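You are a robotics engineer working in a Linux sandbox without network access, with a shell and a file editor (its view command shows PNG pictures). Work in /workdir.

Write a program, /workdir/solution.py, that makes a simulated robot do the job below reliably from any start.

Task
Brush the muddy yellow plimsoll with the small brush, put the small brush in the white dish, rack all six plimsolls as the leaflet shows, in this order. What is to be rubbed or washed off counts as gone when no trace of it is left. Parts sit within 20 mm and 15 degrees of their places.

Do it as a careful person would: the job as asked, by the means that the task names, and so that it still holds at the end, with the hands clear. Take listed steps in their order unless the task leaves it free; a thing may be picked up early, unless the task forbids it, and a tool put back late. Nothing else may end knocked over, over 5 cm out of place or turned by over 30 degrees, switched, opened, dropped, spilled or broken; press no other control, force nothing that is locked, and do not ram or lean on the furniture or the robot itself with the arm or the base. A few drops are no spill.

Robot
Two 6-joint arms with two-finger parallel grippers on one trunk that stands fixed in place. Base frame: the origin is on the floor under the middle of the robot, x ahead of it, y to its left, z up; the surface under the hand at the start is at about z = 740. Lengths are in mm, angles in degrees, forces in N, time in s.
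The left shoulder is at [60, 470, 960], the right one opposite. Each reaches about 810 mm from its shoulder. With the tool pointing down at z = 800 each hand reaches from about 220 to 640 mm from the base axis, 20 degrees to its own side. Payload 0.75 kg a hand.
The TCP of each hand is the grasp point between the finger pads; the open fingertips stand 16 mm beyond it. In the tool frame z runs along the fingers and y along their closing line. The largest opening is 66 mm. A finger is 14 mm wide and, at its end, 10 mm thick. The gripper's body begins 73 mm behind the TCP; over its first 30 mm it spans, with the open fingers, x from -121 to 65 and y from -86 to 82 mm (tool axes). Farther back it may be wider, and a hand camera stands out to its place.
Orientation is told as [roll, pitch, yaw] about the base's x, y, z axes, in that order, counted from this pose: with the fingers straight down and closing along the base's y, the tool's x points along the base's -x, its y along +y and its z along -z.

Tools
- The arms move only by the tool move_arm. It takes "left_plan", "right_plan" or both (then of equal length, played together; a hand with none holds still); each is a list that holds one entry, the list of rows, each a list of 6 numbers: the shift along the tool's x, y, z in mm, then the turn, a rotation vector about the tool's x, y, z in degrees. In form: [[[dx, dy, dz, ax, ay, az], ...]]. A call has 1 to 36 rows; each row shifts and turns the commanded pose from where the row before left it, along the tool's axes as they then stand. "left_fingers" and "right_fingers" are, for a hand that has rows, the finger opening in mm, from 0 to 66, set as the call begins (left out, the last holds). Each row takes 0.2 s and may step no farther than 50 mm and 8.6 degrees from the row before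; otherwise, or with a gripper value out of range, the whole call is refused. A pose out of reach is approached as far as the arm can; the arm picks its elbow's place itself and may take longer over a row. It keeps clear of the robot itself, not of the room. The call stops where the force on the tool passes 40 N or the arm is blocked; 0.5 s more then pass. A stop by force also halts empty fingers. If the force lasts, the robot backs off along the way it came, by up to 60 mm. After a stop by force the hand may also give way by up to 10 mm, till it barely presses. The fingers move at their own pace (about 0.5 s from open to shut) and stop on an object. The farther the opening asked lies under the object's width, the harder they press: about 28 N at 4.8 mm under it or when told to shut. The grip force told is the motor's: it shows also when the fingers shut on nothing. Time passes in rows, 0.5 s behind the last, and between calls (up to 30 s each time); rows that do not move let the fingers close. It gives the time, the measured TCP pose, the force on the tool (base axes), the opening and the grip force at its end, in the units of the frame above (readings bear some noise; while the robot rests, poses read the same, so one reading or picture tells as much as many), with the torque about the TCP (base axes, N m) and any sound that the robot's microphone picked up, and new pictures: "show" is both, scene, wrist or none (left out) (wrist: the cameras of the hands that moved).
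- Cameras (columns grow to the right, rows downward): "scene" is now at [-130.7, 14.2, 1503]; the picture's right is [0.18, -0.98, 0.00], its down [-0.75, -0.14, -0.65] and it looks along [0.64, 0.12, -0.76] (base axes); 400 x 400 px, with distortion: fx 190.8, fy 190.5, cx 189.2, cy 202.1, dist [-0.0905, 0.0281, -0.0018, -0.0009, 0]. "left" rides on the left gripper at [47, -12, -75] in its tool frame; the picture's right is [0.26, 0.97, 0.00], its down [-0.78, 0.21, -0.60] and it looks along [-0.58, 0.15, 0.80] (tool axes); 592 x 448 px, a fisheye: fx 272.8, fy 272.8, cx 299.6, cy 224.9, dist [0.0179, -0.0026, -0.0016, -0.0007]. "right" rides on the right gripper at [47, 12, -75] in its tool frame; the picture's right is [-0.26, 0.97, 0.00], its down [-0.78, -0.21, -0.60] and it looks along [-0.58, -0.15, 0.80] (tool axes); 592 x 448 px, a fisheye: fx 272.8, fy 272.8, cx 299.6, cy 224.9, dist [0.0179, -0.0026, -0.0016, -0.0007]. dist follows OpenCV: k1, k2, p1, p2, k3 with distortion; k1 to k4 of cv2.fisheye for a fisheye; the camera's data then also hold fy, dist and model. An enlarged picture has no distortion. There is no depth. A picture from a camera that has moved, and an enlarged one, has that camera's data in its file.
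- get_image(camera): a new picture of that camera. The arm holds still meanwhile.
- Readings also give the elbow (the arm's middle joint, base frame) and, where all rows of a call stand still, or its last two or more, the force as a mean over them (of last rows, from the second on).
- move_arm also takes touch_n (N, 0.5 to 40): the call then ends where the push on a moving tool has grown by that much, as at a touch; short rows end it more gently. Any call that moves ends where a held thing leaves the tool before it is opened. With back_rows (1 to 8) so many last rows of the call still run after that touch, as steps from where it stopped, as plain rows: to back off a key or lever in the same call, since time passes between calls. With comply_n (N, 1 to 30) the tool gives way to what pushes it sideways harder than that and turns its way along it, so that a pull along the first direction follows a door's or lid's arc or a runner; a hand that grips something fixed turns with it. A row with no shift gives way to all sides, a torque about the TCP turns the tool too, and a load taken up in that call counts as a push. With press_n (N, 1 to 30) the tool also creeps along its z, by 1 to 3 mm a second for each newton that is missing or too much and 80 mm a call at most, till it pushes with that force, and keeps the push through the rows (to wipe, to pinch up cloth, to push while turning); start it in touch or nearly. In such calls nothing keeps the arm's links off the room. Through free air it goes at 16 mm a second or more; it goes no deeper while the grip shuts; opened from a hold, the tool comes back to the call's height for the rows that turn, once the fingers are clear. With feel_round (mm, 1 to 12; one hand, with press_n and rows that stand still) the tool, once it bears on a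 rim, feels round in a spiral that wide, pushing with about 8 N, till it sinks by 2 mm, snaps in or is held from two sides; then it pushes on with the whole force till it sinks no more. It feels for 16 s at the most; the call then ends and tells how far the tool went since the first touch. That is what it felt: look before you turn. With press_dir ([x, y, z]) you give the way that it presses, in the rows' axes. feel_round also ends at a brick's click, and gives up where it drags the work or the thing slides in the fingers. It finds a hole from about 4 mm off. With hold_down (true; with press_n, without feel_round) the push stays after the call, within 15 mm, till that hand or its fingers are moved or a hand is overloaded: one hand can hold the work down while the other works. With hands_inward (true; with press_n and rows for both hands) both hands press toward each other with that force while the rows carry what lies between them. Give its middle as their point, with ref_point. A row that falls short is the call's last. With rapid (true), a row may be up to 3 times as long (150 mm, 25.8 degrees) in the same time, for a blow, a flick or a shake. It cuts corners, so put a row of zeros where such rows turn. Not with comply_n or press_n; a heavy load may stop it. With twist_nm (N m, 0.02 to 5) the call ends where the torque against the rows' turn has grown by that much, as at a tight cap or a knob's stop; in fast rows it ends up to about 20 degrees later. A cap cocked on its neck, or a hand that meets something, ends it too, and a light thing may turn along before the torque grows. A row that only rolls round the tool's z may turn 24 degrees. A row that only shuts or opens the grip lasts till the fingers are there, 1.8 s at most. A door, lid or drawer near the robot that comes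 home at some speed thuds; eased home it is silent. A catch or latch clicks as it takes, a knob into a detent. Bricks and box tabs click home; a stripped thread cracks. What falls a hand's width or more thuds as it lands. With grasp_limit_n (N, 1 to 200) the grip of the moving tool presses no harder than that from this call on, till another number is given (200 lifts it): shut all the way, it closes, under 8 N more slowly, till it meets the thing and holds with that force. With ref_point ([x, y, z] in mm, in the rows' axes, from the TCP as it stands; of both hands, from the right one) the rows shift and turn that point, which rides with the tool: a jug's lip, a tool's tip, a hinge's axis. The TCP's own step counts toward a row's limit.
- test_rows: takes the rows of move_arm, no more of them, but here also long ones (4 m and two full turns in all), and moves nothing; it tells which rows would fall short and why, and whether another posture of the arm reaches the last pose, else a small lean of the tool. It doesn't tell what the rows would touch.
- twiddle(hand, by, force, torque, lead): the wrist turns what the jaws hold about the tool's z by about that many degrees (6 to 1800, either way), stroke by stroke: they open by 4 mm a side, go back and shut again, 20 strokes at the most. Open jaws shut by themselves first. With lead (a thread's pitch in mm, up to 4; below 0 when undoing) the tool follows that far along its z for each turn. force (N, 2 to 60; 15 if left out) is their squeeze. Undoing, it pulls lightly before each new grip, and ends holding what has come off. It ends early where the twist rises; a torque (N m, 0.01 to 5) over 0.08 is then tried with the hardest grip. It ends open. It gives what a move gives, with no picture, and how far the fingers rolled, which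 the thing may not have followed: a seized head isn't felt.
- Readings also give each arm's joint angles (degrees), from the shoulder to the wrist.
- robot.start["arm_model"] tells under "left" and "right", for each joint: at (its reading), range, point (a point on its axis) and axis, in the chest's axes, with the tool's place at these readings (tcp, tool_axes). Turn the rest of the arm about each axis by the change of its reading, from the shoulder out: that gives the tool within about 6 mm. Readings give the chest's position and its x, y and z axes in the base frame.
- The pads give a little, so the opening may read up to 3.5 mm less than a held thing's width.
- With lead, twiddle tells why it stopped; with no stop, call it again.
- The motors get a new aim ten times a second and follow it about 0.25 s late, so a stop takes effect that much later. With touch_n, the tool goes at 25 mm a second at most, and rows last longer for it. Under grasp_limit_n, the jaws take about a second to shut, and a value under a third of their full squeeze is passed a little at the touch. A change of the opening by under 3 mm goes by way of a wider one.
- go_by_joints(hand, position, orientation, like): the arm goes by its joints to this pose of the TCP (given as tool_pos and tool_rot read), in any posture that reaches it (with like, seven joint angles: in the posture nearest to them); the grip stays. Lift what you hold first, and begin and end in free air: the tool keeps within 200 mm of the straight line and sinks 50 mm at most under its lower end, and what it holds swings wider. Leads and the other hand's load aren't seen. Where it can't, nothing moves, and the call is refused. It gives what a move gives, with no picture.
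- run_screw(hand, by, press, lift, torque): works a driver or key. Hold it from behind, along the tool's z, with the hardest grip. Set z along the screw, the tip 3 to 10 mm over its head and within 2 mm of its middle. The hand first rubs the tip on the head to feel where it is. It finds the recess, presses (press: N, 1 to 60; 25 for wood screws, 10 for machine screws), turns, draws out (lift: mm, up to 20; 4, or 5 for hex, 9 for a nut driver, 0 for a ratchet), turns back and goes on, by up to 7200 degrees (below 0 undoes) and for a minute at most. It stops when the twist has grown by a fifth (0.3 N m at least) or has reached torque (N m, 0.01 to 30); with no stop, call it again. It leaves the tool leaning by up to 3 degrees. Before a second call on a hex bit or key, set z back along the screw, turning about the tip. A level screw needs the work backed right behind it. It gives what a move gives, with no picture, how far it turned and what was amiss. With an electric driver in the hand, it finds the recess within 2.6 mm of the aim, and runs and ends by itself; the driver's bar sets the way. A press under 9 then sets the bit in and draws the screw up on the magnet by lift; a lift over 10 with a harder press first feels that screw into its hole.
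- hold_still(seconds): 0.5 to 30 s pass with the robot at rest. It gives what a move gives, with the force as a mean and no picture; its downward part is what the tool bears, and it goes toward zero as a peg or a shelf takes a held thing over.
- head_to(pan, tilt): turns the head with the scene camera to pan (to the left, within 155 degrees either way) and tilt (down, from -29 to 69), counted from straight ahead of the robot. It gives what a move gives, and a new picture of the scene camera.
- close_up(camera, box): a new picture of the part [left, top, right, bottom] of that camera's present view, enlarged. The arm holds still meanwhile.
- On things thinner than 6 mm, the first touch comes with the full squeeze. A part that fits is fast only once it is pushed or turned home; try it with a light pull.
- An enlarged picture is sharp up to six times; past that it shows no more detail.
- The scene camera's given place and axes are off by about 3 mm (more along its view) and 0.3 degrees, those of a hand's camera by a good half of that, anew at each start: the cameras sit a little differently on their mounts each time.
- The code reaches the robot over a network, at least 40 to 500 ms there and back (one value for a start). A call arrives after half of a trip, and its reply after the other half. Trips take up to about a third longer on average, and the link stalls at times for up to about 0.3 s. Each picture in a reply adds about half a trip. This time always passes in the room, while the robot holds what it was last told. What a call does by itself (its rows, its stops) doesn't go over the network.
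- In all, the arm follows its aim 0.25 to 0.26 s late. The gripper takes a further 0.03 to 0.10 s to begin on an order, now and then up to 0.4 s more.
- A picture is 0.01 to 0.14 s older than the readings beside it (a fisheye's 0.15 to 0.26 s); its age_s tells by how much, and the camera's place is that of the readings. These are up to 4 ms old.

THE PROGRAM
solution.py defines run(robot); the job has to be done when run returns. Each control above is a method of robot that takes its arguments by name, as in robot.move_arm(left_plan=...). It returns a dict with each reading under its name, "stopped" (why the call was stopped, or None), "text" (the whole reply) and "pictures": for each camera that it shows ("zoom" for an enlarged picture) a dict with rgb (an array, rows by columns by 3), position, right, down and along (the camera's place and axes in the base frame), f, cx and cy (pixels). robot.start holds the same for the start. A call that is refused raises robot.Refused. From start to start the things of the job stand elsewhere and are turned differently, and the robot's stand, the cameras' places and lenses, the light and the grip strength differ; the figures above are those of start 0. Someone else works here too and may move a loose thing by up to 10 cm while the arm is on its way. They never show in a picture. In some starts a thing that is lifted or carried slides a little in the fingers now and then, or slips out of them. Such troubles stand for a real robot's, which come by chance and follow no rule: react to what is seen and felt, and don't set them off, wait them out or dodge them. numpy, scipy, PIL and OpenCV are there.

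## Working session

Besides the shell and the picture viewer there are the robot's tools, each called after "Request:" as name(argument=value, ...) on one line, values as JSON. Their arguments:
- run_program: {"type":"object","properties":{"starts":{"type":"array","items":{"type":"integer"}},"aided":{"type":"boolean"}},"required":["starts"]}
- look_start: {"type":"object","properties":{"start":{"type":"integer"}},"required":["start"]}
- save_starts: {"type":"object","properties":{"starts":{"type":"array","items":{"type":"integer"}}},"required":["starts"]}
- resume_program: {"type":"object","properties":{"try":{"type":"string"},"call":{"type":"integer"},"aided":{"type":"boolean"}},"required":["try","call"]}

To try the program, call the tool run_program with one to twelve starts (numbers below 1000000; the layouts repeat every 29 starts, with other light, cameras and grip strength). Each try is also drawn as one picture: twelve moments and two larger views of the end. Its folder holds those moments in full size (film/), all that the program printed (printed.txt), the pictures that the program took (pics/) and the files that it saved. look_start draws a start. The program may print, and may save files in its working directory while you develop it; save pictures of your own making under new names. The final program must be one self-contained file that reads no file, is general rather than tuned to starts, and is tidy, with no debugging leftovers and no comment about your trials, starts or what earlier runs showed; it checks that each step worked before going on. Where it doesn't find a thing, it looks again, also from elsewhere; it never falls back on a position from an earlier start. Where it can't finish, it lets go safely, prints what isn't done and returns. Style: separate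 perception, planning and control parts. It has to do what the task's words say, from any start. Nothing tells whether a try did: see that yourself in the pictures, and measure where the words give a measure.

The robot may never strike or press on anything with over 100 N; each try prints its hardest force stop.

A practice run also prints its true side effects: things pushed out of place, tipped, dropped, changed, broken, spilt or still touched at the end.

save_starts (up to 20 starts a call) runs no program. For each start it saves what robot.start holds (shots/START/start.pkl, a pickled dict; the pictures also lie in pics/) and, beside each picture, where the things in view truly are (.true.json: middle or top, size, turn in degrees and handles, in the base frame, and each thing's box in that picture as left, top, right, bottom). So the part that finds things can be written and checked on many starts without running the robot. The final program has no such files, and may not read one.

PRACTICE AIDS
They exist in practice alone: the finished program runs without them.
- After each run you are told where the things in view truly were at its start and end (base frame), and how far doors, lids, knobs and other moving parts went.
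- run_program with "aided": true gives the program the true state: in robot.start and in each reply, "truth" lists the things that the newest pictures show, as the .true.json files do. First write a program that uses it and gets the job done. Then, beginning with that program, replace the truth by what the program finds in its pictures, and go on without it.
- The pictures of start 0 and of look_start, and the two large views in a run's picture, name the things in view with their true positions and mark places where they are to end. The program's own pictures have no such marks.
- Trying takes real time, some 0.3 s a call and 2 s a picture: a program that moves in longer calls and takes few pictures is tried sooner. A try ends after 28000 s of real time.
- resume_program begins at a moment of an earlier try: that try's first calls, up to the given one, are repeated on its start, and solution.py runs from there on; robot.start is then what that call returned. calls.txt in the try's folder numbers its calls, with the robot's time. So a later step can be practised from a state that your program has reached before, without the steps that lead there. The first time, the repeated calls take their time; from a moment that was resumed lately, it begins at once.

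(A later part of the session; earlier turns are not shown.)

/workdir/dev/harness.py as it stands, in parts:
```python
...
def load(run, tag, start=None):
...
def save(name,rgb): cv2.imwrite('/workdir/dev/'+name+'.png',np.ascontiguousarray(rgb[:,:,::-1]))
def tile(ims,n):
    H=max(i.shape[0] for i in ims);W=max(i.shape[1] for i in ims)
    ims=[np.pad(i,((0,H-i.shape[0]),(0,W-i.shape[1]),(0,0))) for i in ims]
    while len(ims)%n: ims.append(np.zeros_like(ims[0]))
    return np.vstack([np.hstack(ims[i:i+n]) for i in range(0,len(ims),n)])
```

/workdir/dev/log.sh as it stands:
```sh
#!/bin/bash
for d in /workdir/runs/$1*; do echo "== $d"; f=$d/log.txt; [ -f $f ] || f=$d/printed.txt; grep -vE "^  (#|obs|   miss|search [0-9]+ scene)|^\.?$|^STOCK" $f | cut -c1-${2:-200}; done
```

```bash
cd /workdir; ./dev/log.sh 034 210 | grep -v "^  search"; cat /tmp/t12.txt | cut -c1-260
```

```text
== /workdir/runs/034_start32
PUSH left open 16 [467.8  96.5 771.6] -> [468.1  21.5 771.5] axis [ 0.  -0.3 -1. ] from (484,59,-0 y14 t0) expect (488,-11,0 y11 t0) prospect 94 [0s]
trouble: the right arm stopped: stopped in row 20 (right hand): the held thing left the tool; the commanded pose is now the measured one
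the left blue plimsoll has slipped out of the right hand
trouble: not found: the left blue plimsoll
trouble: not found: the left blue plimsoll
== /workdir/runs/034_start37
PUSH None
PLACED lbp [ 1.6  0.9 -1.2 -0.3 -0.4 -0.5]
PUSH right open 52 [ 514.1 -160.5  769.7] -> [ 509.5 -149.4  769.7] axis [ 0.3  0.  -1. ] from (549,-133,-0 y-172 t0) expect (547,-125,0 y-174 t0) prospect 112 [1s]
NEAR obs22 brush least 0.87 False (550,-133,-0 y-172 t0) [1.1s]
PUSHED to (548,-125,-0 y-176 t0)
PUSH right open 52 [505.7 -94.4 771.3] -> [ 505.7 -106.4  771.3] axis [ 0. -0. -1.] from (548,-125,-0 y-176 t0) expect (548,-133,0 y-176 t0) prospect 114 [1s]
PUSHED to (549,-132,-0 y-172 t0)
PUSH right open 52 [ 513.9 -160.4  770.2] -> [ 509.3 -149.3  770.1] axis [ 0.3 -0.  -1. ] from (549,-132,-0 y-172 t0) expect (546,-125,0 y-174 t0) prospect 109 [1s]
NEAR obs28 brush least 0.79 False (549,-133,-0 y-172 t0) [0.9s]
PUSHED to (548,-124,-0 y-178 t0)
PUSH right open 52 [513.7 -96.3 770.2] -> [ 509.1 -107.4  770.2] axis [ 0.3 -0.  -1. ] from (548,-124,-0 y-178 t0) expect (547,-132,1 y-177 t0) prospect 109 [1s]
PUSHED to (548,-130,-0 y-175 t0)
PUSH right open 52 [505.7 -98.3 771.5] -> [ 505.8 -110.3  771.5] axis [ 0. -0. -1.] from (548,-130,-0 y-175 t0) expect (548,-137,1 y-175 t0) prospect 115 [2s]
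NEAR obs34 brush least 0.80 False (549,-130,-0 y-175 t0) [0.7s]
PUSHED to (549,-132,-0 y6 t0)
PUSH right open 52 [ 505.9 -100.3  771.4] -> [ 505.9 -118.3  771.4] axis [ 0. -0. -1.] from (549,-132,-0 y6 t0) expect (549,-145,1 y8 t0) prospect 111 [2s]
NEAR obs36 brush least 0.86 False (549,-132,-0 y7 t0) [0.7s]
PUSHED to (549,-138,-0 y11 t0)
PUSH right open 52 [ 506.  -100.3  771.3] -> [ 506.  -112.3  771.3] axis [ 0. -0. -1.] from (549,-138,-0 y11 t0) expect (549,-144,1 y11 t0) prospect 111 [1s]
PUSHED to (549,-139,-0 y-169 t0)
PUSH right open 52 [ 514.1 -166.3  770.3] -> [ 509.5 -155.2  770.2] axis [ 0.3 -0.  -1. ] from (549,-139,-0 y-169 t0) expect (546,-131,1 y-171 t0) prospect 103 [1s]
NEAR obs39 brush least 0.82 False (549,-139,-0 y-169 t0) [1.0s]
PUSHED to (552,-137,0 y-170 t0)
PUSH right open 52 [ 509.9 -116.2  789.1] -> [ 516.8 -132.8  789.2] axis [ 0.5  0.3 -0.8] from (552,-137,0 y-170 t0) expect (556,-140,1 y-164 t0) prospect 119 [0s]
PUSHED to (554,-139,-0 y13 t0)
PUSH right open 52 [ 505.9 -110.2  771.5] -> [ 506.1 -155.2  771.6] axis [ 0. -0. -1.] from (554,-139,-0 y13 t0) expect (560,-177,1 y24 t0) prospect 109 [1s]
PUSHED to (564,-168,-0 y38 t0)
PUSH right open 52 [ 514.1 -132.2  770.7] -> [ 514.2 -177.2  770.8] axis [ 0.2 -0.3 -0.9] from (564,-168,-0 y38 t0) expect (578,-190,1 y48 t0) prospect 65 [1s]
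PUSHED to (574,-189,-0 y-129 t0)
PUSH right open 52 [ 552.1 -230.1  775. ] -> [ 571.5 -222.1  775. ] axis [ 0.   0.5 -0.9] from (574,-189,-0 y-129 t0) expect (585,-186,1 y-121 t0) prospect 47 [4s]
PUSHED to (586,-182,-0 y-123 t0)
PUSH right open 0 [ 526.2 -220.2  776.7] -> [ 565.  -236.2  776.9] axis [ 0.2  0.5 -0.8] from (586,-182,-0 y-123 t0) expect (603,-183,1 y-99 t0) prospect 35 [3s]
PUSHED to (608,-180,-0 y-108 t0)
PUSH right PINCH 52.6 [ 591.4 -229.2  766. ] -> [ 575.8 -276.7  766.1] axis [ 0.2  0.7 -0.7] from (608,-180,-0 y-108 t0) expect (592,-227,1 y-108 t0) prospect 4 [2s]
NEAR obs53 brush least 0.77 False (608,-179,-0 y-108 t0) [1.1s]
NEAR obs54 brush least 0.79 False (608,-179,-0 y-108 t0) [1.0s]
PUSHED to (590,-229,0 y-107 t0)
== /workdir/runs/034_start61
PUSH left open 16 [470.9  94.3 771.2] -> [471.   19.3 771. ] axis [ 0.  -0.3 -1. ] from (486,56,-0 y-167 t0) expect (487,-14,-1 y-173 t0) prospect 101 [0s]
NEAR obs18 lbp least 0.76 False (326,-194,30 y-180 t1) [0.9s]
PLACED lbp [-1.2 -0.5 -1.6 -0.3 -0.3  0.4]
PUSH left open 52 [422.5  88.2 770. ] -> [422.6  19.2 769.9] axis [ 0.2 -0.3 -0.9] from (486,56,-0 y-167 t0) expect (499,22,-0 y-131 t0) prospect 75 [0s]
PUSHED to (497,24,-0 y47 t0)
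PUSH left open 16 [470.8  62.3 772.8] -> [470.9  14.3 772.7] axis [ 0.  -0.3 -1. ] from (497,24,-0 y47 t0) expect (513,5,-0 y52 t0) prospect 45 [1s]
PUSHED to (509,4,-0 y60 t0)
PUSH right open 52 [461.1 -59.7 769.1] -> [491.6 -72.3 769.2] axis [ 0.   0.3 -1. ] from (509,4,-0 y60 t0) expect (524,3,-0 y80 t0) prospect 15 [3s]
PUSHED to (526,0,-0 y-102 t0)
== /workdir/runs/034_start66
PUSH None
trouble: the right arm stopped: stopped in row 11 (right hand): the held thing left the tool; the commanded pose is now the measured one
the left blue plimsoll has slipped out of the right hand
PUSH None
PLACED lbp [ 2.5 -0.4 -0.3 -0.  -0.1  0.1]
PUSH right open 52 [ 516.4 -166.3  769.4] -> [ 511.8 -155.2  769.4] axis [ 0.3  0.  -1. ] from (552,-138,-0 y-171 t0) expect (549,-131,-0 y-173 t0) prospect 110 [1s]
PUSHED to (551,-131,-0 y-178 t0)
PUSH right open 52 [ 516.1 -102.3  769.8] -> [ 511.5 -113.4  769.8] axis [ 0.3 -0.  -1. ] from (551,-131,-0 y-178 t0) expect (550,-138,0 y-177 t0) prospect 110 [1s]
PUSHED to (549,-137,-0 y5 t0)
PUSH right open 52 [ 508.2 -106.3  771. ] -> [ 508.2 -124.3  771. ] axis [ 0. -0. -1.] from (549,-137,-0 y5 t0) expect (550,-150,0 y6 t0) prospect 109 [2s]
PUSHED to (550,-146,-0 y-171 t0)
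PUSH right open 52 [ 516.5 -174.2  769.7] -> [ 511.9 -163.2  769.6] axis [ 0.3 -0.  -1. ] from (550,-146,-0 y-171 t0) expect (547,-139,0 y-172 t0) prospect 96 [1s]
PUSHED to (549,-138,-0 y-178 t0)
PUSH right open 52 [ 516.2 -166.2  769.9] -> [ 511.7 -155.1  769.9] axis [ 0.3 -0.  -1. ] from (549,-138,-0 y-178 t0) expect (548,-131,0 y-179 t0) prospect 105 [2s]
NEAR obs40 brush least 0.85 False (549,-138,-0 y-177 t0) [0.7s]
PUSHED to (549,-131,-0 y179 t0)
PUSH right open 52 [ 516.1 -102.2  770. ] -> [ 511.5 -113.3  770. ] axis [ 0.3 -0.  -1. ] from (549,-131,-0 y179 t0) expect (547,-138,0 y180 t0) prospect 97 [1s]
PUSHED to (547,-138,-0 y-179 t0)
PUSH right PINCH 52.6 [ 494.8 -138.1  765.5] -> [ 444.8 -138.7  765.4] axis [ 0.7  0.  -0.7] from (547,-138,-0 y-179 t0) expect (497,-138,0 y-179 t0) prospect 5 [2s]
NEAR obs44 brush least 0.75 False (547,-138,-0 y-179 t0) [0.7s]
NEAR obs45 brush least 0.72 True (544,-134,0 y-174 t0) [0.7s]
PUSHED to (496,-134,-0 y-179 t0)
0 PUSH(b,inf) (358,151,0,-169)STOP-[2s] b:r2.2 x0 c0 b-90 n40 b:r4.7@(325,-50,0,0) b:r0.6 rrp:l0.2 lrp:r5.1@(350,-75,0,-23) lrp:l1.7 ryp:l0.5 lyp:l0.5 lbp:l1.0 rbp:l6.3@(300,0,0,-112) rbp:l3.2
1 (363,146,0,-177)STOP-[3s] b:r10.0@(375,-175,0,-158)[5s] b:r1.7 x0 c0 b-90 n24 b:r4.6@(500,-125,0,23) b:r0.3 rrp:l0.2 lrp:r5.1@(350,-75,0,-45) lrp:l1.7 lyp:l0.2 ryp:l0.9 lbp:l0.9 rbp:l6.4@(350,-25,0,112) rbp:r3.1
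2 (348,166,0,173)STOP(325,150,0,-135)[3s] lyp:l0.5 b:r1.1 x0 c0 b-90 n32 b:r0.0 rrp:l0.2 lrp:r5.3@(350,-75,0,-23) lrp:l1.9 ryp:l2.0 lyp:l0.5 lbp:l1.1 rbp:l6.4@(350,-25,0,-45) rbp:r3.3
3 CLEAR PUSH(b,inf) PUSH(b,inf) PUSH(b,inf) PUSH(b,6) PULL(b,inf) (305,187,0,-178)STOP(300,0,0,-135)[13s] lyp:l0.0 b:r2.2 x-15 c-12 b-90 n12 b:r0.0 rrp:l0.4 lrp:r5.8@(300,100,0,23)[7s] lrp:l1.4 ryp:l0.3 lyp:l0.5 lbp:r3.2@(275,0,0,-135)[6s] lbp:l0.2 rbp:l2.2
4 (345,183,0,177)STOP(350,175,0,-158)[12s] lyp:l0.4 b:r12.6@(300,-150,0,90)[14s] b:l2.0 x15 c12 b90 n22 b:l5.4@(300,-150,0,90)[126s] b:r0.0 rrp:l0.2 lrp:l1.7 lyp:l0.3 ryp:l0.5 lbp:l0.9 rbp:l3.3
5 PUSH(b,7) (376,149,0,178)STOP-[7s] b:r3.0 x0 c0 b-90 n34 b:r4.7@(525,-125,0,23)[6s] b:r0.3 rrp:l0.2 lrp:r4.6@(325,-50,0,-45)[4s] lrp:l1.4 PUSH(ryp,inf) CLEAR PUSH(ryp,inf) PUSH(ryp,inf) PUSH(ryp,inf) PUSH(ryp,inf) PUSH(ryp,inf) PUSH(ryp,inf) PUSH(ryp,inf) PU
6 PUSH(b,inf) PUSH(b,inf) (313,158,0,174)STOP(300,175,0,-135)[18s] lyp:l0.4 b:r2.0 x0 c0 b90 n26 b:r0.0 rrp:l0.4 lrp:l1.4 ryp:l0.7 lyp:l0.5 lbp:l0.2 rbp:l2.0
7 PUSH(b,inf) (382,115,0,158)STOP(350,100,0,-180)[3s] lyp:l0.4 b:r1.0 x0 c0 b-90 n34 b:r0.0 rrp:l0.3 lrp:r6.1@(300,-150,0,-90) lrp:l2.4 ryp:l0.5 lyp:l0.5 lbp:l1.2 rbp:l6.4@(350,-25,0,-45)[4s] rbp:r3.3
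```

View /workdir/runs/034_start32/film.png

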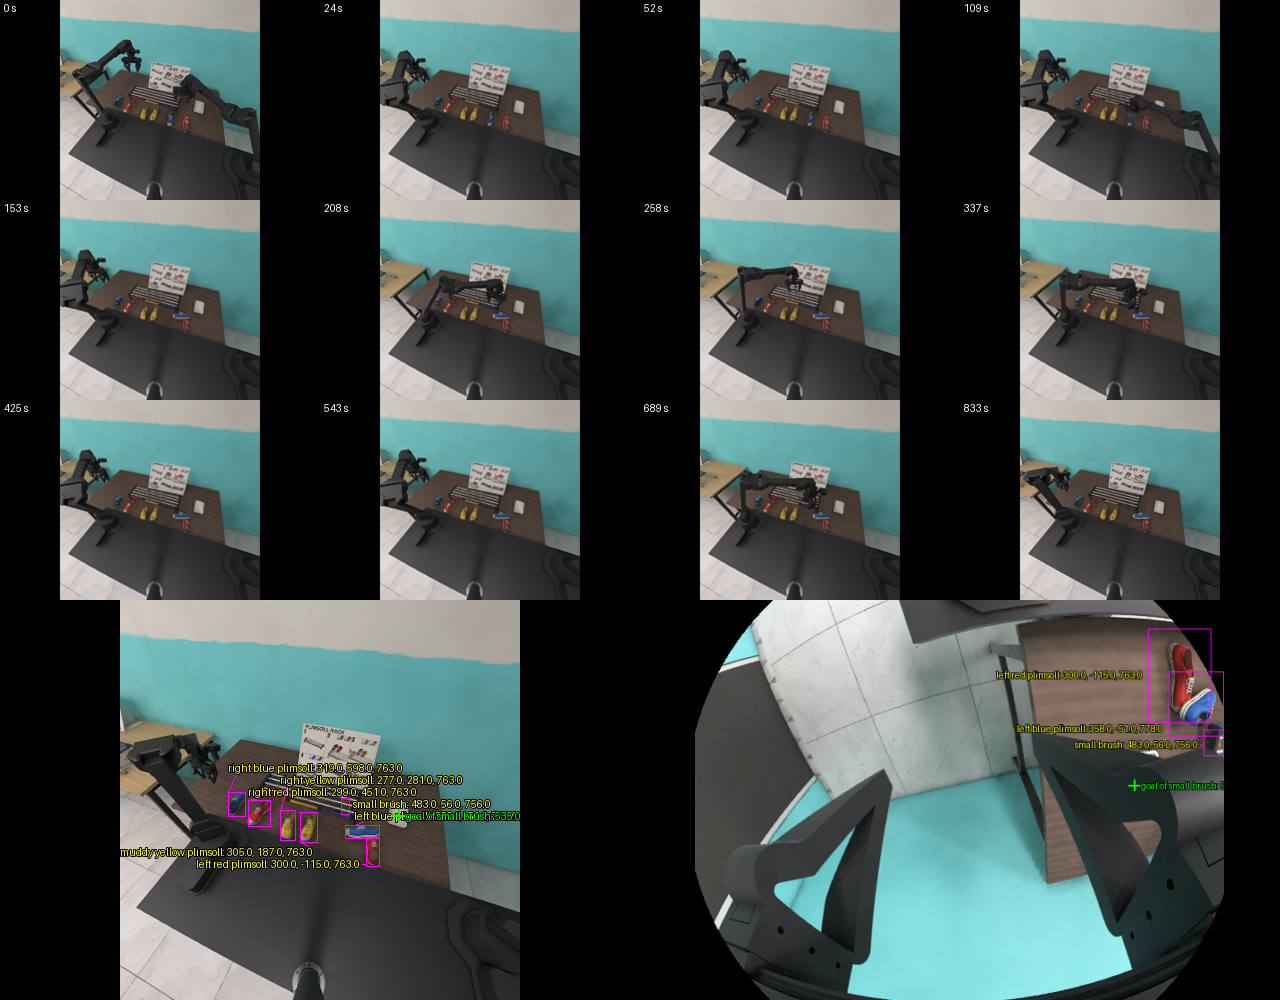

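```bash
cd /workdir && grep -n -B14 -A3 "left the tool" runs/034_start32/log.txt | cut -c1-200 | head -24; sed -n 50,501p src/p3_perception.py
```

```text
56-     miss [ 0.   0.7 -0.2] q [  64.   50.   55.   -9.   70. -124.] run [  -3.7   11.3   -2.5   -8.1  -14.5 -172.4] lag [-0.26 -0.8  -0.19  0.07 -0.32 -0.43]
57-  #29 t110 right rows 1 pos [333.6, 33.8, 831.0] F [-5.3, -12.3, 1.5] w 54.9 g 0.0 
58-  obs 16 right rack:35/35 lrp:27/29 lyp:37/41 ryp:26/32 lbp:96/96
59-  #30 t113 right rows 7 pos [332.6, 31.9, 801.0] F [0.7, 2.5, 3.0] w 54.9 g 0.1 
60-     miss [-0.4  0.1  2.2] q [  64.   52.   58.   -9.   66. -123.] run [-0.1  1.9  2.7 -0.1 -4.7  1. ] lag [-0.27 -0.29 -0.17 -0.03 -0.08 -0.04]
61-  #31 t114 right rows 1 pos [332.5, 31.7, 800.6] F [1.3, 1.0, 3.3] w 54.9 g 0.1 
62-  obs 17 right rack:15/15 leaflet:0/14 lrp:22/23 lyp:26/30 ryp:16/20 lbp:94/96
63-  #32 t118 right rows 7 pos [333.3, 29.8, 760.7] F [-1.4, -1.1, 2.4] w 54.9 g 0.0 
64-     miss [ 0.2 -2.   0.1] q [  64.   55.   59.   -9.   61. -122.] run [-0.   4.  -0.  -0.4 -4.2  0.3] lag [-0.17 -0.19 -0.57 -0.11  0.   -0.14]
65-  #33 t120 right rows 4 pos [333.3, 29.8, 760.4] F [-3.8, -5.5, 4.3] w 42.6 g 28.8 
66-  #34 t123 right rows 11 pos [333.6, 26.0, 824.4] F [1.4, 1.9, -5.2] w 42.6 g 29.0 
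67-     miss [ 0.4 -4.1 -6.1] q [  64.   50.   57.   -9.   70. -124.] run [ 0.  -6.2 -2.1  0.6  8.2 -1.4] lag [ 0.05 -2.46 -0.76  0.2  -0.04 -0.28]
68-  #35 t124 right rows 1 pos [333.7, 26.2, 825.2] F [1.0, 2.2, -6.9] w 42.6 g 29.3 
69-  obs 18 right rack:34/34 lrp:30/32 lyp:39/41 ryp:24/30 lbp:81/84 grip [ 0.4  1.2  0.3 -0.7  1.1 -0.9]
70:  #36 t130 right rows 31 pos [346.0, -105.6, 845.1] F [-7.3, -7.8, 0.6] w 0.3 g 20.2 stopped in row 20 (right hand): the held thing left the tool; the commanded pose is now the measured one
71:trouble: the right arm stopped: stopped in row 20 (right hand): the held thing left the tool; the commanded pose is now the measured one
72-the left blue plimsoll has slipped out of the right hand
73-  #38 t137 right rows 22 pos [249.5, -559.4, 1081.7] F [5.6, -2.5, 3.7] w 66.0 g 0.1 
74-     miss [-0.6 -0.2  1.7] q [-25. -28. 112.  -0.  96. -26.] run [-76.2 -59.7  26.7  -1.6  30.3  -2.3] lag [ 0.06 -0.68 -0.03 -0.2   0.22  0.15]
        finer = joints_for(hand, self.tool)
        if finer is not None and abs(finer - self.joints).max() < 0.5:
            self.joints = finer
        self.remainder = inverse(tool_at(hand, self.joints)) @ self.tool


class View:
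    """One picture, its lens, and how the arms stood when it was taken."""

    def __init__(self, camera, picture, stances):
        self.camera, self.rgb, self.stances = camera, picture["rgb"], dict(stances)
        self.pose = shift(*picture["position"])
        self.pose[:3, :3] = np.array([picture["right"], picture["down"], picture["along"]]).T
        self.focal = np.array([picture["f"], picture.get("fy", picture["f"])])
        self.centre = np.array([picture["cx"], picture["cy"]])
        self.fisheye = picture.get("model") == "fisheye"
        self.distortion = picture.get("dist")
        self.tints, self.covered = None, None

    def pixels(self, points):
        """Where points, told in the camera's frame, show in the picture."""
        xy, depth, k = points[..., :2], points[..., 2:], self.distortion
        if self.fisheye:
            off = np.linalg.norm(xy, axis=-1, keepdims=True) + 1e-9
            angle = np.arctan2(off, depth)
            return xy / off * angle * np.polyval([*k[3::-1], 1], angle ** 2) * self.focal + self.centre
        xy = xy / np.maximum(depth, 1e-3)
        if k is not None:
            xy = xy * np.polyval([k[1], k[0], 1], (xy ** 2).sum(-1, keepdims=True))
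        return xy * self.focal + self.centre

    def cover(self, parts):
        """Blank out the robot's own parts, given as (pose in the camera's frame, solid)."""
        mask = np.zeros(self.rgb.shape[:2], np.uint8)
        for pose, solid in parts:
            corners = carry(pose, solid.corners)
            points = np.vstack([corners, (corners[:, None] / 2 + corners / 2).reshape(-1, 3)])
            points = points[unit(points)[:, Z] > (0.0 if self.fisheye else 0.3)]
            if len(points) > 2:
                outline = cv2.convexHull(np.clip(self.pixels(points), -9000, 9000).astype(np.int32))
                cv2.fillConvexPoly(mask, outline, 1)
        if self.fisheye:
            rows, columns = np.indices(mask.shape)
            mask[np.hypot(columns - self.centre[X], rows - self.centre[Y]) > 1.06 * self.focal[X]] = 1
        self.covered = cv2.dilate(mask, np.ones((7, 7))).astype(np.float32)

    def find_edges(self, tint, points, outward, along, radius):
        """Seek the fall of a tint across expected edges: (in sight, found, pixels, directions)."""
        at = self.pixels(points)
        tangent = unit(self.pixels(points + unit(along) / 2) - at)
        normal = tangent[:, ::-1] * (-1, 1)
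        normal *= np.sign((normal * (self.pixels(points + unit(outward) / 2) - at)).sum(1))[:, None]
        steps = np.arange(-radius - 3, radius + 4)
        line = at[:, None] + normal[:, None] * steps[:, None]
        value, covered = sample(self.tints[tint], line), sample(self.covered, line, 1) > 0
        fall = (value[:, 1:-5] / 2 + value[:, 2:-4] - value[:, 4:-2] - value[:, 5:-1] / 2) / 1.5
        fall[covered[:, 1:-5] | covered[:, 5:-1]] = 0
        steps = steps[3:-3]
        best = np.clip(np.argmax(fall * (1 - 0.4 * (steps / radius) ** 2), 1), 1, len(steps) - 2)
        before, peak, after = (fall[np.arange(len(at)), best + k] for k in (-1, 0, 1))
        offset = steps[best] + np.clip((before - after) / 2 / np.minimum(before - 2 * peak + after, -1e-6), -1, 1)
        in_sight = ~covered[:, radius + 1:radius + 6].any(1)
        return in_sight, in_sight & (peak > 0.25), at + normal * offset[:, None], normal

    def score(self, marks, poses):
        """How well the picture bears out a shape's marks, for each of many poses in the camera's frame."""
        total = 0
        for tint, weight, points in marks:
            placed = np.einsum("nij,mj->nmi", poses[:, :3, :3], points) + poses[:, None, :3, 3]
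            total = total + weight * sample(self.tints[tint], self.pixels(placed)).mean(1)
        return total


# =============================================================================
# Perception: the model of the room
# =============================================================================

@dataclass
class Thing:
    name: str
    shape: object
    anchor: np.ndarray      # rough pose, in the base frame or, while held, in the tool's
    hand: str = None        # the hand that holds it
    loose: bool = False     # it has slid or swung so far that it may fall


@dataclass
class Fit:
    """The outcome of fitting the model to a picture."""
    values: np.ndarray
    spread: np.ndarray
    counts: dict            # per thing: outline points found, and expected in sight

    def share(self, name):
        found, expected = self.counts.get(name, (0, 0))
        return found / max(expected, 1)

    def shows(self, name, least=0.55, points=22):
        return self.counts.get(name, (0, 0))[0] >= points and self.share(name) > least

    def lacks(self, name):
        return self.counts.get(name, (0, 0))[1] >= 40 and self.share(name) < 0.4


class World:
    """A Kalman filter over the things' poses, the scene camera's mount and the arms' errors.

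    An arm has 18 values: joint offsets, the pose of its shoulder and of its camera's mount.
    """

    ARM_SPREAD = [1, 0.7, 0.7, 3, 3, 2] + [9, 6, 4, 0.5, 0.5, 0.5] + [1.7, 1.7, 1.5, 0.2, 0.2, 0.2]
    SCENE_SPREAD = [3, 3, 5, 0.35, 0.35, 0.35]
    JITTER = [0.5, 0.5, 0.5, 0.12, 0.12, 0.12]
    UNKNOWN, FOUND, LET_GO = [15, 15, 0.4, 0.3, 0.3, 12], [4, 4, 0.6, 0.5, 0.5, 4], [4, 4, 2, 1, 1, 4]
    IN_HAND, NUDGED, SHOVED = [5, 1.5, 5, 3, 8, 3], [2.5, 2.5, 0, 0, 0, 2.5], [7, 7, 0, 0, 0, 6]
    DRIFT, SLIDE, LYING = [0.3, 0.3, 0, 0, 0, 0.3], [2, 0.3, 2, 0.7, 4, 0.7], [0, 0, 2, 4, 4, 0]

    def __init__(self):
        self.values, self.spread = np.zeros(0), np.zeros((0, 0))
        self.slots, self.things, self.stances = {}, {}, {}
        self.ground, self.mounts, self.last_seen = None, {}, {}
        self.reset("jitter", self.JITTER)
        self.reset("scene", self.SCENE_SPREAD)
        for hand in HANDS:
            self.reset(hand, self.ARM_SPREAD)

    def reset(self, name, spread):
        if name not in self.slots:
            self.slots[name] = np.arange(len(spread)) + len(self.values)
            self.values, self.spread = np.pad(self.values, (0, len(spread))), np.pad(self.spread, (0, len(spread)))
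        slot = self.slots[name]
        self.values[slot] = self.spread[slot] = self.spread[:, slot] = 0
        self.spread[slot, slot] = np.square(spread)

    def put(self, name, shape, anchor, spread, hand=None):
        self.things[name] = Thing(name, shape, anchor, hand)
        self.reset(name, np.maximum(spread, self.LYING) if isinstance(shape, Tipped) else spread)

    def note_ground(self):
        """The table, which stands square to the robot, is known to reach as far as things stand on it."""
        corners = np.vstack([carry(pose, solid.corners) for pose, solid in self.solids(self.things)])
        self.ground = box(*np.c_[corners.min(0), corners.max(0)][:2], (0, 2 * TABLE_Z))

    @contextmanager
    def supposing(self, name, pose):
        """Let a thing stand elsewhere for a moment, to plan ahead."""
        thing, values = self.things[name], self.values.copy()
        self.things[name], self.values[self.slots[name]] = Thing(name, thing.shape, pose), 0
        try:
            yield
        finally:
            self.things[name], self.values = thing, values

    def loosen(self, name, spread):
        """The thing may have moved by about so much."""
        self.spread[self.slots[name], self.slots[name]] += np.square(spread)

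    def forget(self, name):
        self.last_seen[name] = self.pose(name)[:3, 3]
        del self.things[name]

    def held_by(self, hand):
        return next((name for name, thing in self.things.items() if thing.hand == hand), None)

    # ---- poses

    def shoulder_error(self, hand, values):
        return nudge(SHOULDER[hand], values[self.slots[hand]][6:12]) @ inverse(SHOULDER[hand])

    def tool_for(self, hand, joints, values=None):
        """Where the tool truly is when the joints read so."""
        values = self.values if values is None else values
        return self.shoulder_error(hand, values) @ tool_at(hand, joints + values[self.slots[hand]][:6])

    def joints_for(self, hand, tool):
        """What the joints have to read for the tool to be truly there, or None."""
        joints = joints_for(hand, inverse(self.shoulder_error(hand, self.values)) @ tool)
        return None if joints is None else joints - self.values[self.slots[hand]][:6]

    def tool(self, hand, stances=None, values=None):
        stance = (stances or self.stances)[hand]
        return self.tool_for(hand, stance.joints, values) @ stance.remainder

    def grip(self, name, values=None):
        """A thing's pose in its parent frame: the tool's while held, else the base's."""
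        return nudge(self.things[name].anchor, (self.values if values is None else values)[self.slots[name]])

    def pose(self, name, stances=None, values=None):
        hand, pose = self.things[name].hand, self.grip(name, values)
        return self.tool(hand, stances, values) @ pose if hand else pose

    def camera(self, view, values=None):
        values = self.values if values is None else values
        pose = view.pose
        if view.camera in HANDS:
            mount = inverse(view.stances[view.camera].tool) @ pose
            pose = self.tool(view.camera, view.stances, values) @ nudge(mount, values[self.slots[view.camera]][12:])
        else:
            pose = pose @ nudge(np.eye(4), values[self.slots["scene"]])
        return nudge(pose, values[self.slots["jitter"]])

    def solids(self, names, stances=None, values=None):
        poses = {name: self.pose(name, stances, values) for name in names}
        return [(poses[name], solid) for name in names for solid in self.things[name].shape.solids]

    def arm_solids(self, hand, stances=None):
        stance, tool = (stances or self.stances)[hand], self.tool(hand, stances)
        return (finger_solids(tool, stance.opening) + [(tool, solid) for solid in HAND_BODY]
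                + [(link, ARM_LINK) for link in arm_frames(hand, stance.joints)[:2]])

    def view(self, camera, picture):
        view = View(camera, picture, self.stances)
        self.reset("jitter", self.JITTER)
        parts = []
        for hand in HANDS:
            solids = self.arm_solids(hand)
            parts += solids[:len(FINGERS)] if hand == camera else solids
        to_camera = inverse(self.camera(view))
        view.cover([(to_camera @ pose, solid) for pose, solid in parts])
        view.tints = tints_of(view.rgb, self.table_colour(view))
        return view

    def unhidden(self, view, points, names):
        """Those of the points that none of the named things hides from the camera."""
        eye = self.camera(view)[:3, 3]
        for pose, solid in self.solids(names, view.stances):
            points = points[~solid.hides(carry(inverse(pose), eye), carry(inverse(pose), points))]
        return points

    def table_colour(self, view):
        """The colour of the bare table in a picture."""
        camera = self.camera(view)
        points = TABLE_TOP[(TABLE_TOP - camera[:3, 3]) @ camera[:3, Z] > 0]
        points = points[sample(view.covered, view.pixels(carry(inverse(camera), points)), 1) == 0]
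        points = self.unhidden(view, points[::len(points) // 600 + 1], self.things)
        if len(points) < 12:
            return TABLE_COLOUR
        return np.median(sample(view.rgb, view.pixels(carry(inverse(camera), points))), axis=0)

    # ---- fitting

    def seen_from(self, view, names, values):
        to_camera = inverse(self.camera(view, values))
        return np.array([to_camera @ self.pose(name, view.stances, values) for name in names])

    def match(self, view, name, values, radius, solids):
        """A thing's outline points with the edges found for them, and how many should be in sight."""
        local = self.seen_from(view, [name], values)[0]
        pose, eye = self.pose(name, view.stances, values), self.camera(view, values)[:3, 3]
        rows, expected = [], 0
        for tint, points, outward, along in self.things[name].shape.edges(inverse(local)[:3, 3]):
            in_sight, found, pixels, normals = view.find_edges(
                tint, carry(local, points), outward @ local[:3, :3].T, along @ local[:3, :3].T, radius)
            placed = carry(pose, points)
            for back, solid in solids:
                if in_sight.any():
                    in_sight[in_sight] = ~solid.hides(carry(back, eye), carry(back, placed[in_sight]), 1.5)
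            rows.append(np.c_[points, pixels, normals][found & in_sight])
            expected += int(in_sight.sum())
        return np.vstack(rows), expected

    def fit(self, view, names, radii, start=None):
        """Fit the cameras' errors and the named things to the picture's edges; changes nothing."""
        values = self.values.copy() if start is None else start
        prior = np.linalg.inv(self.spread)
        arms = {view.camera} | {self.things[name].hand for name in names} - {None}
        free = np.concatenate([self.slots[key] for key in ("jitter", *arms, *names)])
        for radius in radii:
            solids = {name: [(inverse(pose), solid) for pose, solid in self.solids([name], view.stances, values)]
                      for name in self.things}
            matches = [self.match(view, name, values, radius,
                                  [s for key in solids if key != name for s in solids[key]]) for name in names]
            rows = np.vstack([found for found, _ in matches])
            owner = np.repeat(np.arange(len(names)), [len(found) for found, _ in matches])
            points, pixels, normals = np.c_[rows[:, :3], np.ones(len(rows))], rows[:, 3:5], rows[:, 5:]
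            poses = self.seen_from(view, names, values)
            changes = np.array([self.seen_from(view, names, values + 0.01 * (np.arange(len(values)) == k)) - poses
                                for k in free]) / 0.01
            local = np.einsum("nij,nj->ni", poses[owner, :3], points)
            at = view.pixels(local)
            slope = np.stack([((view.pixels(local + 0.01 * e) - at) * normals).sum(1) / 0.01 for e in np.eye(3)], 1)
            jacobian = np.zeros((len(rows), len(values)))
            jacobian[:, free] = np.einsum("ni,knij,nj->nk", slope, changes[:, owner, :3], points)
            grain = np.hypot(1.0, 0.6 * view.focal[X] / np.linalg.norm(local, axis=1))
            misses, step = ((at - pixels) * normals).sum(1), np.zeros(len(values))
            for _ in range(4):
                left = misses + jacobian @ step
                weight = 1 / (1 + (left / (grain * radius / 4)) ** 2) / (2.5 * grain) ** 2
                information = prior + jacobian.T @ (jacobian * weight[:, None])
                step = -np.linalg.solve(information, jacobian.T @ (weight * misses) + prior @ (values - self.values))
            values = values + step
        good = abs(misses + jacobian @ step) < 1.3 * grain
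        counts = {name: (int(good[owner == k].sum()), matches[k][1]) for k, name in enumerate(names)}
        return Fit(values, np.linalg.inv(information), counts)

    def accept(self, fit):
        self.values, self.spread = fit.values, (fit.spread + fit.spread.T) / 2

    def observe(self, view, radii=(10, 7, 5, 4), start=None):
        """Take in a picture; things that it does not bear out are left as they were."""
        for name, thing in self.things.items():
            if thing.shape is not RACK:
                self.loosen(name, self.SLIDE if thing.hand else self.DRIFT)
        first = self.fit(view, list(self.things), radii, start)
        sound = [name for name in self.things if first.share(name) > 0.45]
        if sound:
            values = first.values.copy()
            for name in set(self.things) - set(sound):
                values[self.slots[name]] = self.values[self.slots[name]]
            second = self.fit(view, sound, radii[-2:], values)
            if sum(second.counts[name][0] for name in sound) >= 40:
                self.accept(second)
            first.counts.update(second.counts)
        return first

    def calibrate(self, view):
        """Take in a hand's picture while its camera may still be degrees off; tells if that worked."""
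        names = [name for name, thing in self.things.items() if thing.shape is not LEAFLET]
        camera, angles = self.camera(view), np.arange(-10, 10.1, 1.25)
        turns = [np.r_[0, 0, 0, camera[:3, :3] @ (a, b, c)] for a in angles for b in angles for c in (-4, 0, 4)]
        to_camera = np.array([inverse(nudge(camera, step)) for step in turns])
        scores = sum(view.score(self.things[name].shape.marks, to_camera @ self.pose(name, view.stances))
                     for name in names)
        start = self.values.copy()
        start[self.slots["jitter"]] = turns[np.argmax(scores)]
        trial = self.fit(view, names, (18, 14, 10, 7, 5, 4), start)
        found, expected = np.sum(list(trial.counts.values()), axis=0)
        if found < 150 or found < 0.55 * expected:
            return False
        self.observe(view, (5, 4), trial.values)
        return True

    # ---- searching

    def guesses(self, view, name, shape, level, count=5):
        """The likeliest poses of a shape in the free room on a level."""
        tint, anchor = shape.anchor
        camera = self.camera(view)
        to_camera = inverse(camera)
        xs, ys = np.meshgrid(np.arange(120, 1000, 6.0), np.arange(-700, 850, 6.0))
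        spots = np.c_[xs.ravel(), ys.ravel(), np.full(xs.size, level + anchor[Z])]
        strength = sample(cv2.dilate(view.tints[tint], np.ones((3, 3))), view.pixels(carry(to_camera, spots)))
        spots = spots[(strength > 0.45) & (unit(camera[:3, 3] - spots)[:, Z] > 0.4)]
        spots = self.unhidden(view, spots, self.others(name))
        spots = spots[::len(spots) // 2000 + 1]
        poses, scores = [], []
        for yaw in shape.yaws if len(spots) else ():
            turned = np.tile(turn(Z, yaw), (len(spots), 1, 1))
            turned[:, :3, 3] += spots - carry(turn(Z, yaw), anchor)
            poses.append(turned)
            scores.append(view.score(shape.marks, to_camera @ turned))
        if not poses:
            return []
        poses, scores, best = np.concatenate(poses), np.concatenate(scores), []
        for _ in range(12 * count):
            pose = poses[np.argmax(scores)]
            if len(best) == count or scores.max() < 0.15:
                break
            free = self.vacant(name, shape, pose, 12)
            best += [pose] * free
            near = np.linalg.norm(poses[:, :3, 3] - pose[:3, 3], axis=1) < (25 if free else 10)
            alike = poses[:, :3, X] @ pose[:3, X]
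            scores[near & ((abs(alike) if isinstance(shape, Slab) else alike) > 0.5)] = 0
        return best

    def try_at(self, view, name, shape, pose, spread=UNKNOWN, hand=None):
        """The pose that a thing settles to from a guess, and its Fit; changes nothing."""
        saved = self.values.copy(), self.spread.copy(), dict(self.slots), dict(self.things)
        self.put(name, shape, pose, spread, hand)
        fit = self.fit(view, [name], (14, 10, 7, 5, 4))
        pose = self.grip(name, fit.values)
        self.values, self.spread, self.slots, self.things = saved
        return pose, fit

    def others(self, name):
        """The known things that a thing can't share its room with."""
        return [key for key in self.things if key != name and {key, name} != {"brush", "dish"}]

    def over_rack(self, pose):
        return "rack" in self.things and (
            abs((inverse(self.pose("rack")) @ pose)[:2, 3]) < (RACK.HALF_DEPTH + 10, RACK.HALF_WIDTH + 10)).all()

    def vacant(self, name, shape, pose, overlap):
        """Whether a thing can rest there: not in mid-air, and not where another known thing is."""
        if pose[Z, 3] > TABLE_Z + RACK.TOP / 2 + 10 and not self.over_rack(pose):
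            return False
        points = carry(pose, np.vstack([np.vstack([solid.middle, solid.corners]) for solid in shape.solids]))
        return all(solid.distance(carry(inverse(place), points)).min() > -overlap
                   for place, solid in self.solids(self.others(name)))

    def rests(self, name):
        """(shape, level) for each way in which a thing may lie; one that has been lost may have tipped over."""
        if name not in TIPPED:
            return [(SHAPES[name], TABLE_Z)]
        shapes = [SHAPES[name]] + (TIPPED[name] if name in self.last_seen else [])
        return list(itertools.product(shapes, (TABLE_Z, TABLE_Z + RACK.TOP)))

    def search(self, view, name, least):
        """Seek a thing all over a picture; enters it if that share of its outline is borne out."""
        to_camera, found = inverse(self.camera(view)), []
        for shape, level in self.rests(name):
            for guess in self.guesses(view, name, shape, level):
                pose, fit = self.try_at(view, name, shape, guess)
                if fit.shows(name, least, 32) and self.vacant(name, shape, pose, 7):
                    found.append((fit.share(name) + view.score(shape.marks, to_camera @ [pose])[0] / 3, shape, pose))
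        if found:
            self.put(name, *max(found, key=lambda entry: entry[0])[1:], self.FOUND)
            self.accept(self.fit(view, [name], (5, 4)))
        return bool(found)

    def search_near(self, view, name, least):
        """Seek a thing that has slid or swung between the fingers, or has been shoved along the table."""
        thing, grip, best = self.things[name], self.grip(name), None
        if thing.hand:
            moves = grid(np.arange(-30, 31, 6), (-6, 0, 6, 12), np.arange(-84, 85, 7))
            poses = np.array([shift(x, 0, z) @ turn(Y, swing) @ grip for x, z, swing in moves])
            parent, spread = self.tool(thing.hand), self.IN_HAND
        else:
            moves = grid(np.arange(-42, 43, 6), np.arange(-42, 43, 6), np.arange(-40, 41, 8))
            poses = np.array([shift(x, y) @ grip @ turn(Z, yaw) for x, y, yaw in moves])
            parent, spread = np.eye(4), self.FOUND
        scores = view.score(thing.shape.marks, inverse(self.camera(view)) @ parent @ poses)
        for _ in range(6):
            k = np.argmax(scores)
            scores[np.linalg.norm(moves - moves[k], axis=1) < 13] = -np.inf
            pose, fit = self.try_at(view, name, thing.shape, poses[k], spread, thing.hand)
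            if fit.shows(name, least):
                best, least = pose, fit.share(name)
        if best is not None:
            self.put(name, thing.shape, best, spread, thing.hand)
        return best is not None

    def follow(self, view, name):
        """Take in a picture, and seek a thing round about if it fits poorly where it was thought to be."""
        fit = self.observe(view)
        if fit.share(name) < 0.74 and self.search_near(view, name, max(fit.share(name) + 0.13, 0.62)):
            fit = self.observe(view)
        return fit

    # ---- mud

    def mud(self, view, name):
        """How blotchy a shoe's white toe cap is, beyond smooth shading: 1 can just be told from clean."""
        shoe = self.things[name].shape
        x, y = np.meshgrid(np.arange(52, 72, 0.25), np.arange(-22, 22, 0.25))
        points = np.stack([x, y, griddata(shoe.toe[:, :2], shoe.toe[:, Z], (x, y), fill_value=13)], -1)
        toe = sample(view.rgb[..., 1], view.pixels(carry(self.seen_from(view, [name], self.values)[0], points)))
        cap = (x > 58) & (np.hypot(x - 54, y + 3 * shoe.side) < 13)
        light, x, y = np.log(cv2.GaussianBlur(toe.astype(np.float32), (0, 0), 2.5) + 4)[cap], x[cap] - 60, y[cap]
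        shading = np.c_[np.ones_like(x), x, y, x * x, x * y, y * y]
        return np.std(light - shading @ np.linalg.lstsq(shading, light, rcond=None)[0]) / 0.022
```

```bash
cd /workdir && sed -n 1,35p src/p3_perception.py; cat /tmp/t12.txt | tail -n +9 | cut -c1-250; ls runs/034_start32/*.pkl | tr '\n' ' ' | sed 's#runs/034_start32/##g' | cut -c1-900; python3 - <<'EOF'
exec(open('/workdir/dev/harness.py').read())
ims=[]
for run,tag,st in ((28,39,None),(28,40,None),(28,41,None),(34,27,32),(34,28,32),(34,29,32)):
    w,v=load(run,tag,st);ims.append(cv2.resize(v.rgb,(444,336)))
save('m',tile(ims,3))
EOF
```

```text
# =============================================================================
# Perception: pictures
# =============================================================================

TABLE_COLOUR = np.array([100.0, 79.0, 65.0])
TABLE_TOP = grid(np.arange(200, 600, 9), np.arange(-400, 620, 9), [TABLE_Z])


def ramp(value, low, high):
    return np.clip((value - low) / (high - low), 0, 1).astype(np.float32)


def tints_of(rgb, table):
    """How much each pixel looks like each material, from 0 to 1, with the table's colour as white balance."""
    gain = TABLE_COLOUR / (table + 1)
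    gain = np.clip(gain / gain[1], 0.87, 1.15) * np.clip(gain[1], 0.8, 1.3)
    r, g, b = np.moveaxis((cv2.GaussianBlur(rgb.astype(np.float32), (0, 0), 0.7) + 1) * gain, -1, 0)
    value = np.maximum(np.maximum(r, g), b) + 25
    hue = (g - b) / np.maximum(r - b, 1)
    return {"red": ramp((r - np.maximum(g, b)) / value, 0.22, 0.58) * ramp(hue, 0.42, 0.3),
            "yellow": ramp((np.minimum(r, g) - b) / value, 0.15, 0.6),
            "blue": ramp((b - np.maximum(r, g)) / value, 0, 0.33),
            "steel": ramp((g - r) / value, -0.13, 0.02) * ramp(g, 0, 110),
            "wood": ramp((r - b) / (value - 9), 0.345, 0.5) * ramp(abs(hue - 0.44), 0.24, 0.14),
            "white": ramp(np.minimum(np.minimum(r, g), b), 90, 160)}


def sample(image, pixels, outside=0):
    """An image's values at any array of pixel positions."""
    flat_pixels = pixels.reshape(-1, 2).astype(np.float32)
    padded = np.pad(flat_pixels, ((0, -len(flat_pixels) % 512 + 512), (0, 0))).reshape(-1, 512, 2)
    values = cv2.remap(image, padded, None, cv2.INTER_LINEAR, borderValue=outside)
    return values.reshape(-1, *image.shape[2:])[:len(flat_pixels)].reshape(pixels.shape[:-1] + image.shape[2:])


8 CLEAR PUSH(b,inf) PUSH(b,inf) PUSH(b,inf) PUSH(b,inf) (422,4,0,-165)STOP-[3s] PUSH(b,inf) FAIL PUSH(b,inf) FAIL rrp:l0.4 lrp:r5.8@(400,-100,0,-23) lrp:l2.3 lyp:r4.7@(375,0,0,-135) lyp:l1.1 ryp:l8.1@(400,25,0,-90)[5s] ryp:l4.8 lbp:r1.1 rbp:l4.8@(350
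9 (369,118,0,175)STOP-[3s] b:r6.2 x-15 c-12 b-90 n38 b:r4.7@(550,-125,0,23) b:r0.3 rrp:l0.3 lrp:r5.4@(325,-100,0,-23) lrp:l1.9 ryp:l0.5 lyp:l0.5 lbp:l1.5 rbp:l4.1
lags.pkl obs001.pkl obs002.pkl obs003.pkl obs004.pkl obs005.pkl obs006.pkl obs007.pkl obs008.pkl obs009.pkl obs010.pkl obs011.pkl obs012.pkl obs013.pkl obs014.pkl obs015.pkl obs016.pkl obs017.pkl obs018.pkl obs019.pkl obs020.pkl obs021.pkl obs022.pkl obs023.pkl obs024.pkl obs025.pkl obs026.pkl obs027.pkl obs028.pkl obs029.pkl obs030.pkl obs031.pkl obs032.pkl obs033.pkl obs034.pkl obs035.pkl obs036.pkl obs037.pkl obs038.pkl obs039.pkl obs040.pkl obs041.pkl obs042.pkl obs043.pkl obs044.pkl obs045.pkl obs046.pkl obs047.pkl obs048.pkl obs049.pkl obs050.pkl obs051.pkl obs052.pkl obs053.pkl obs054.pkl obs055.pkl obs056.pkl obs057.pkl obs058.pkl obs059.pkl obs060.pkl obs061.pkl obs062.pkl obs063.pkl obs064.pkl obs065.pkl obs066.pkl obs067.pkl obs068.pkl obs069.pkl obs070.pkl obs071.pkl obs072.pkl obs073.pkl obs074.pkl obs075.pkl obs076.pkl obs077.pkl obs078.pkl obs079.pkl obs080.pkl obs081.pkl 
```

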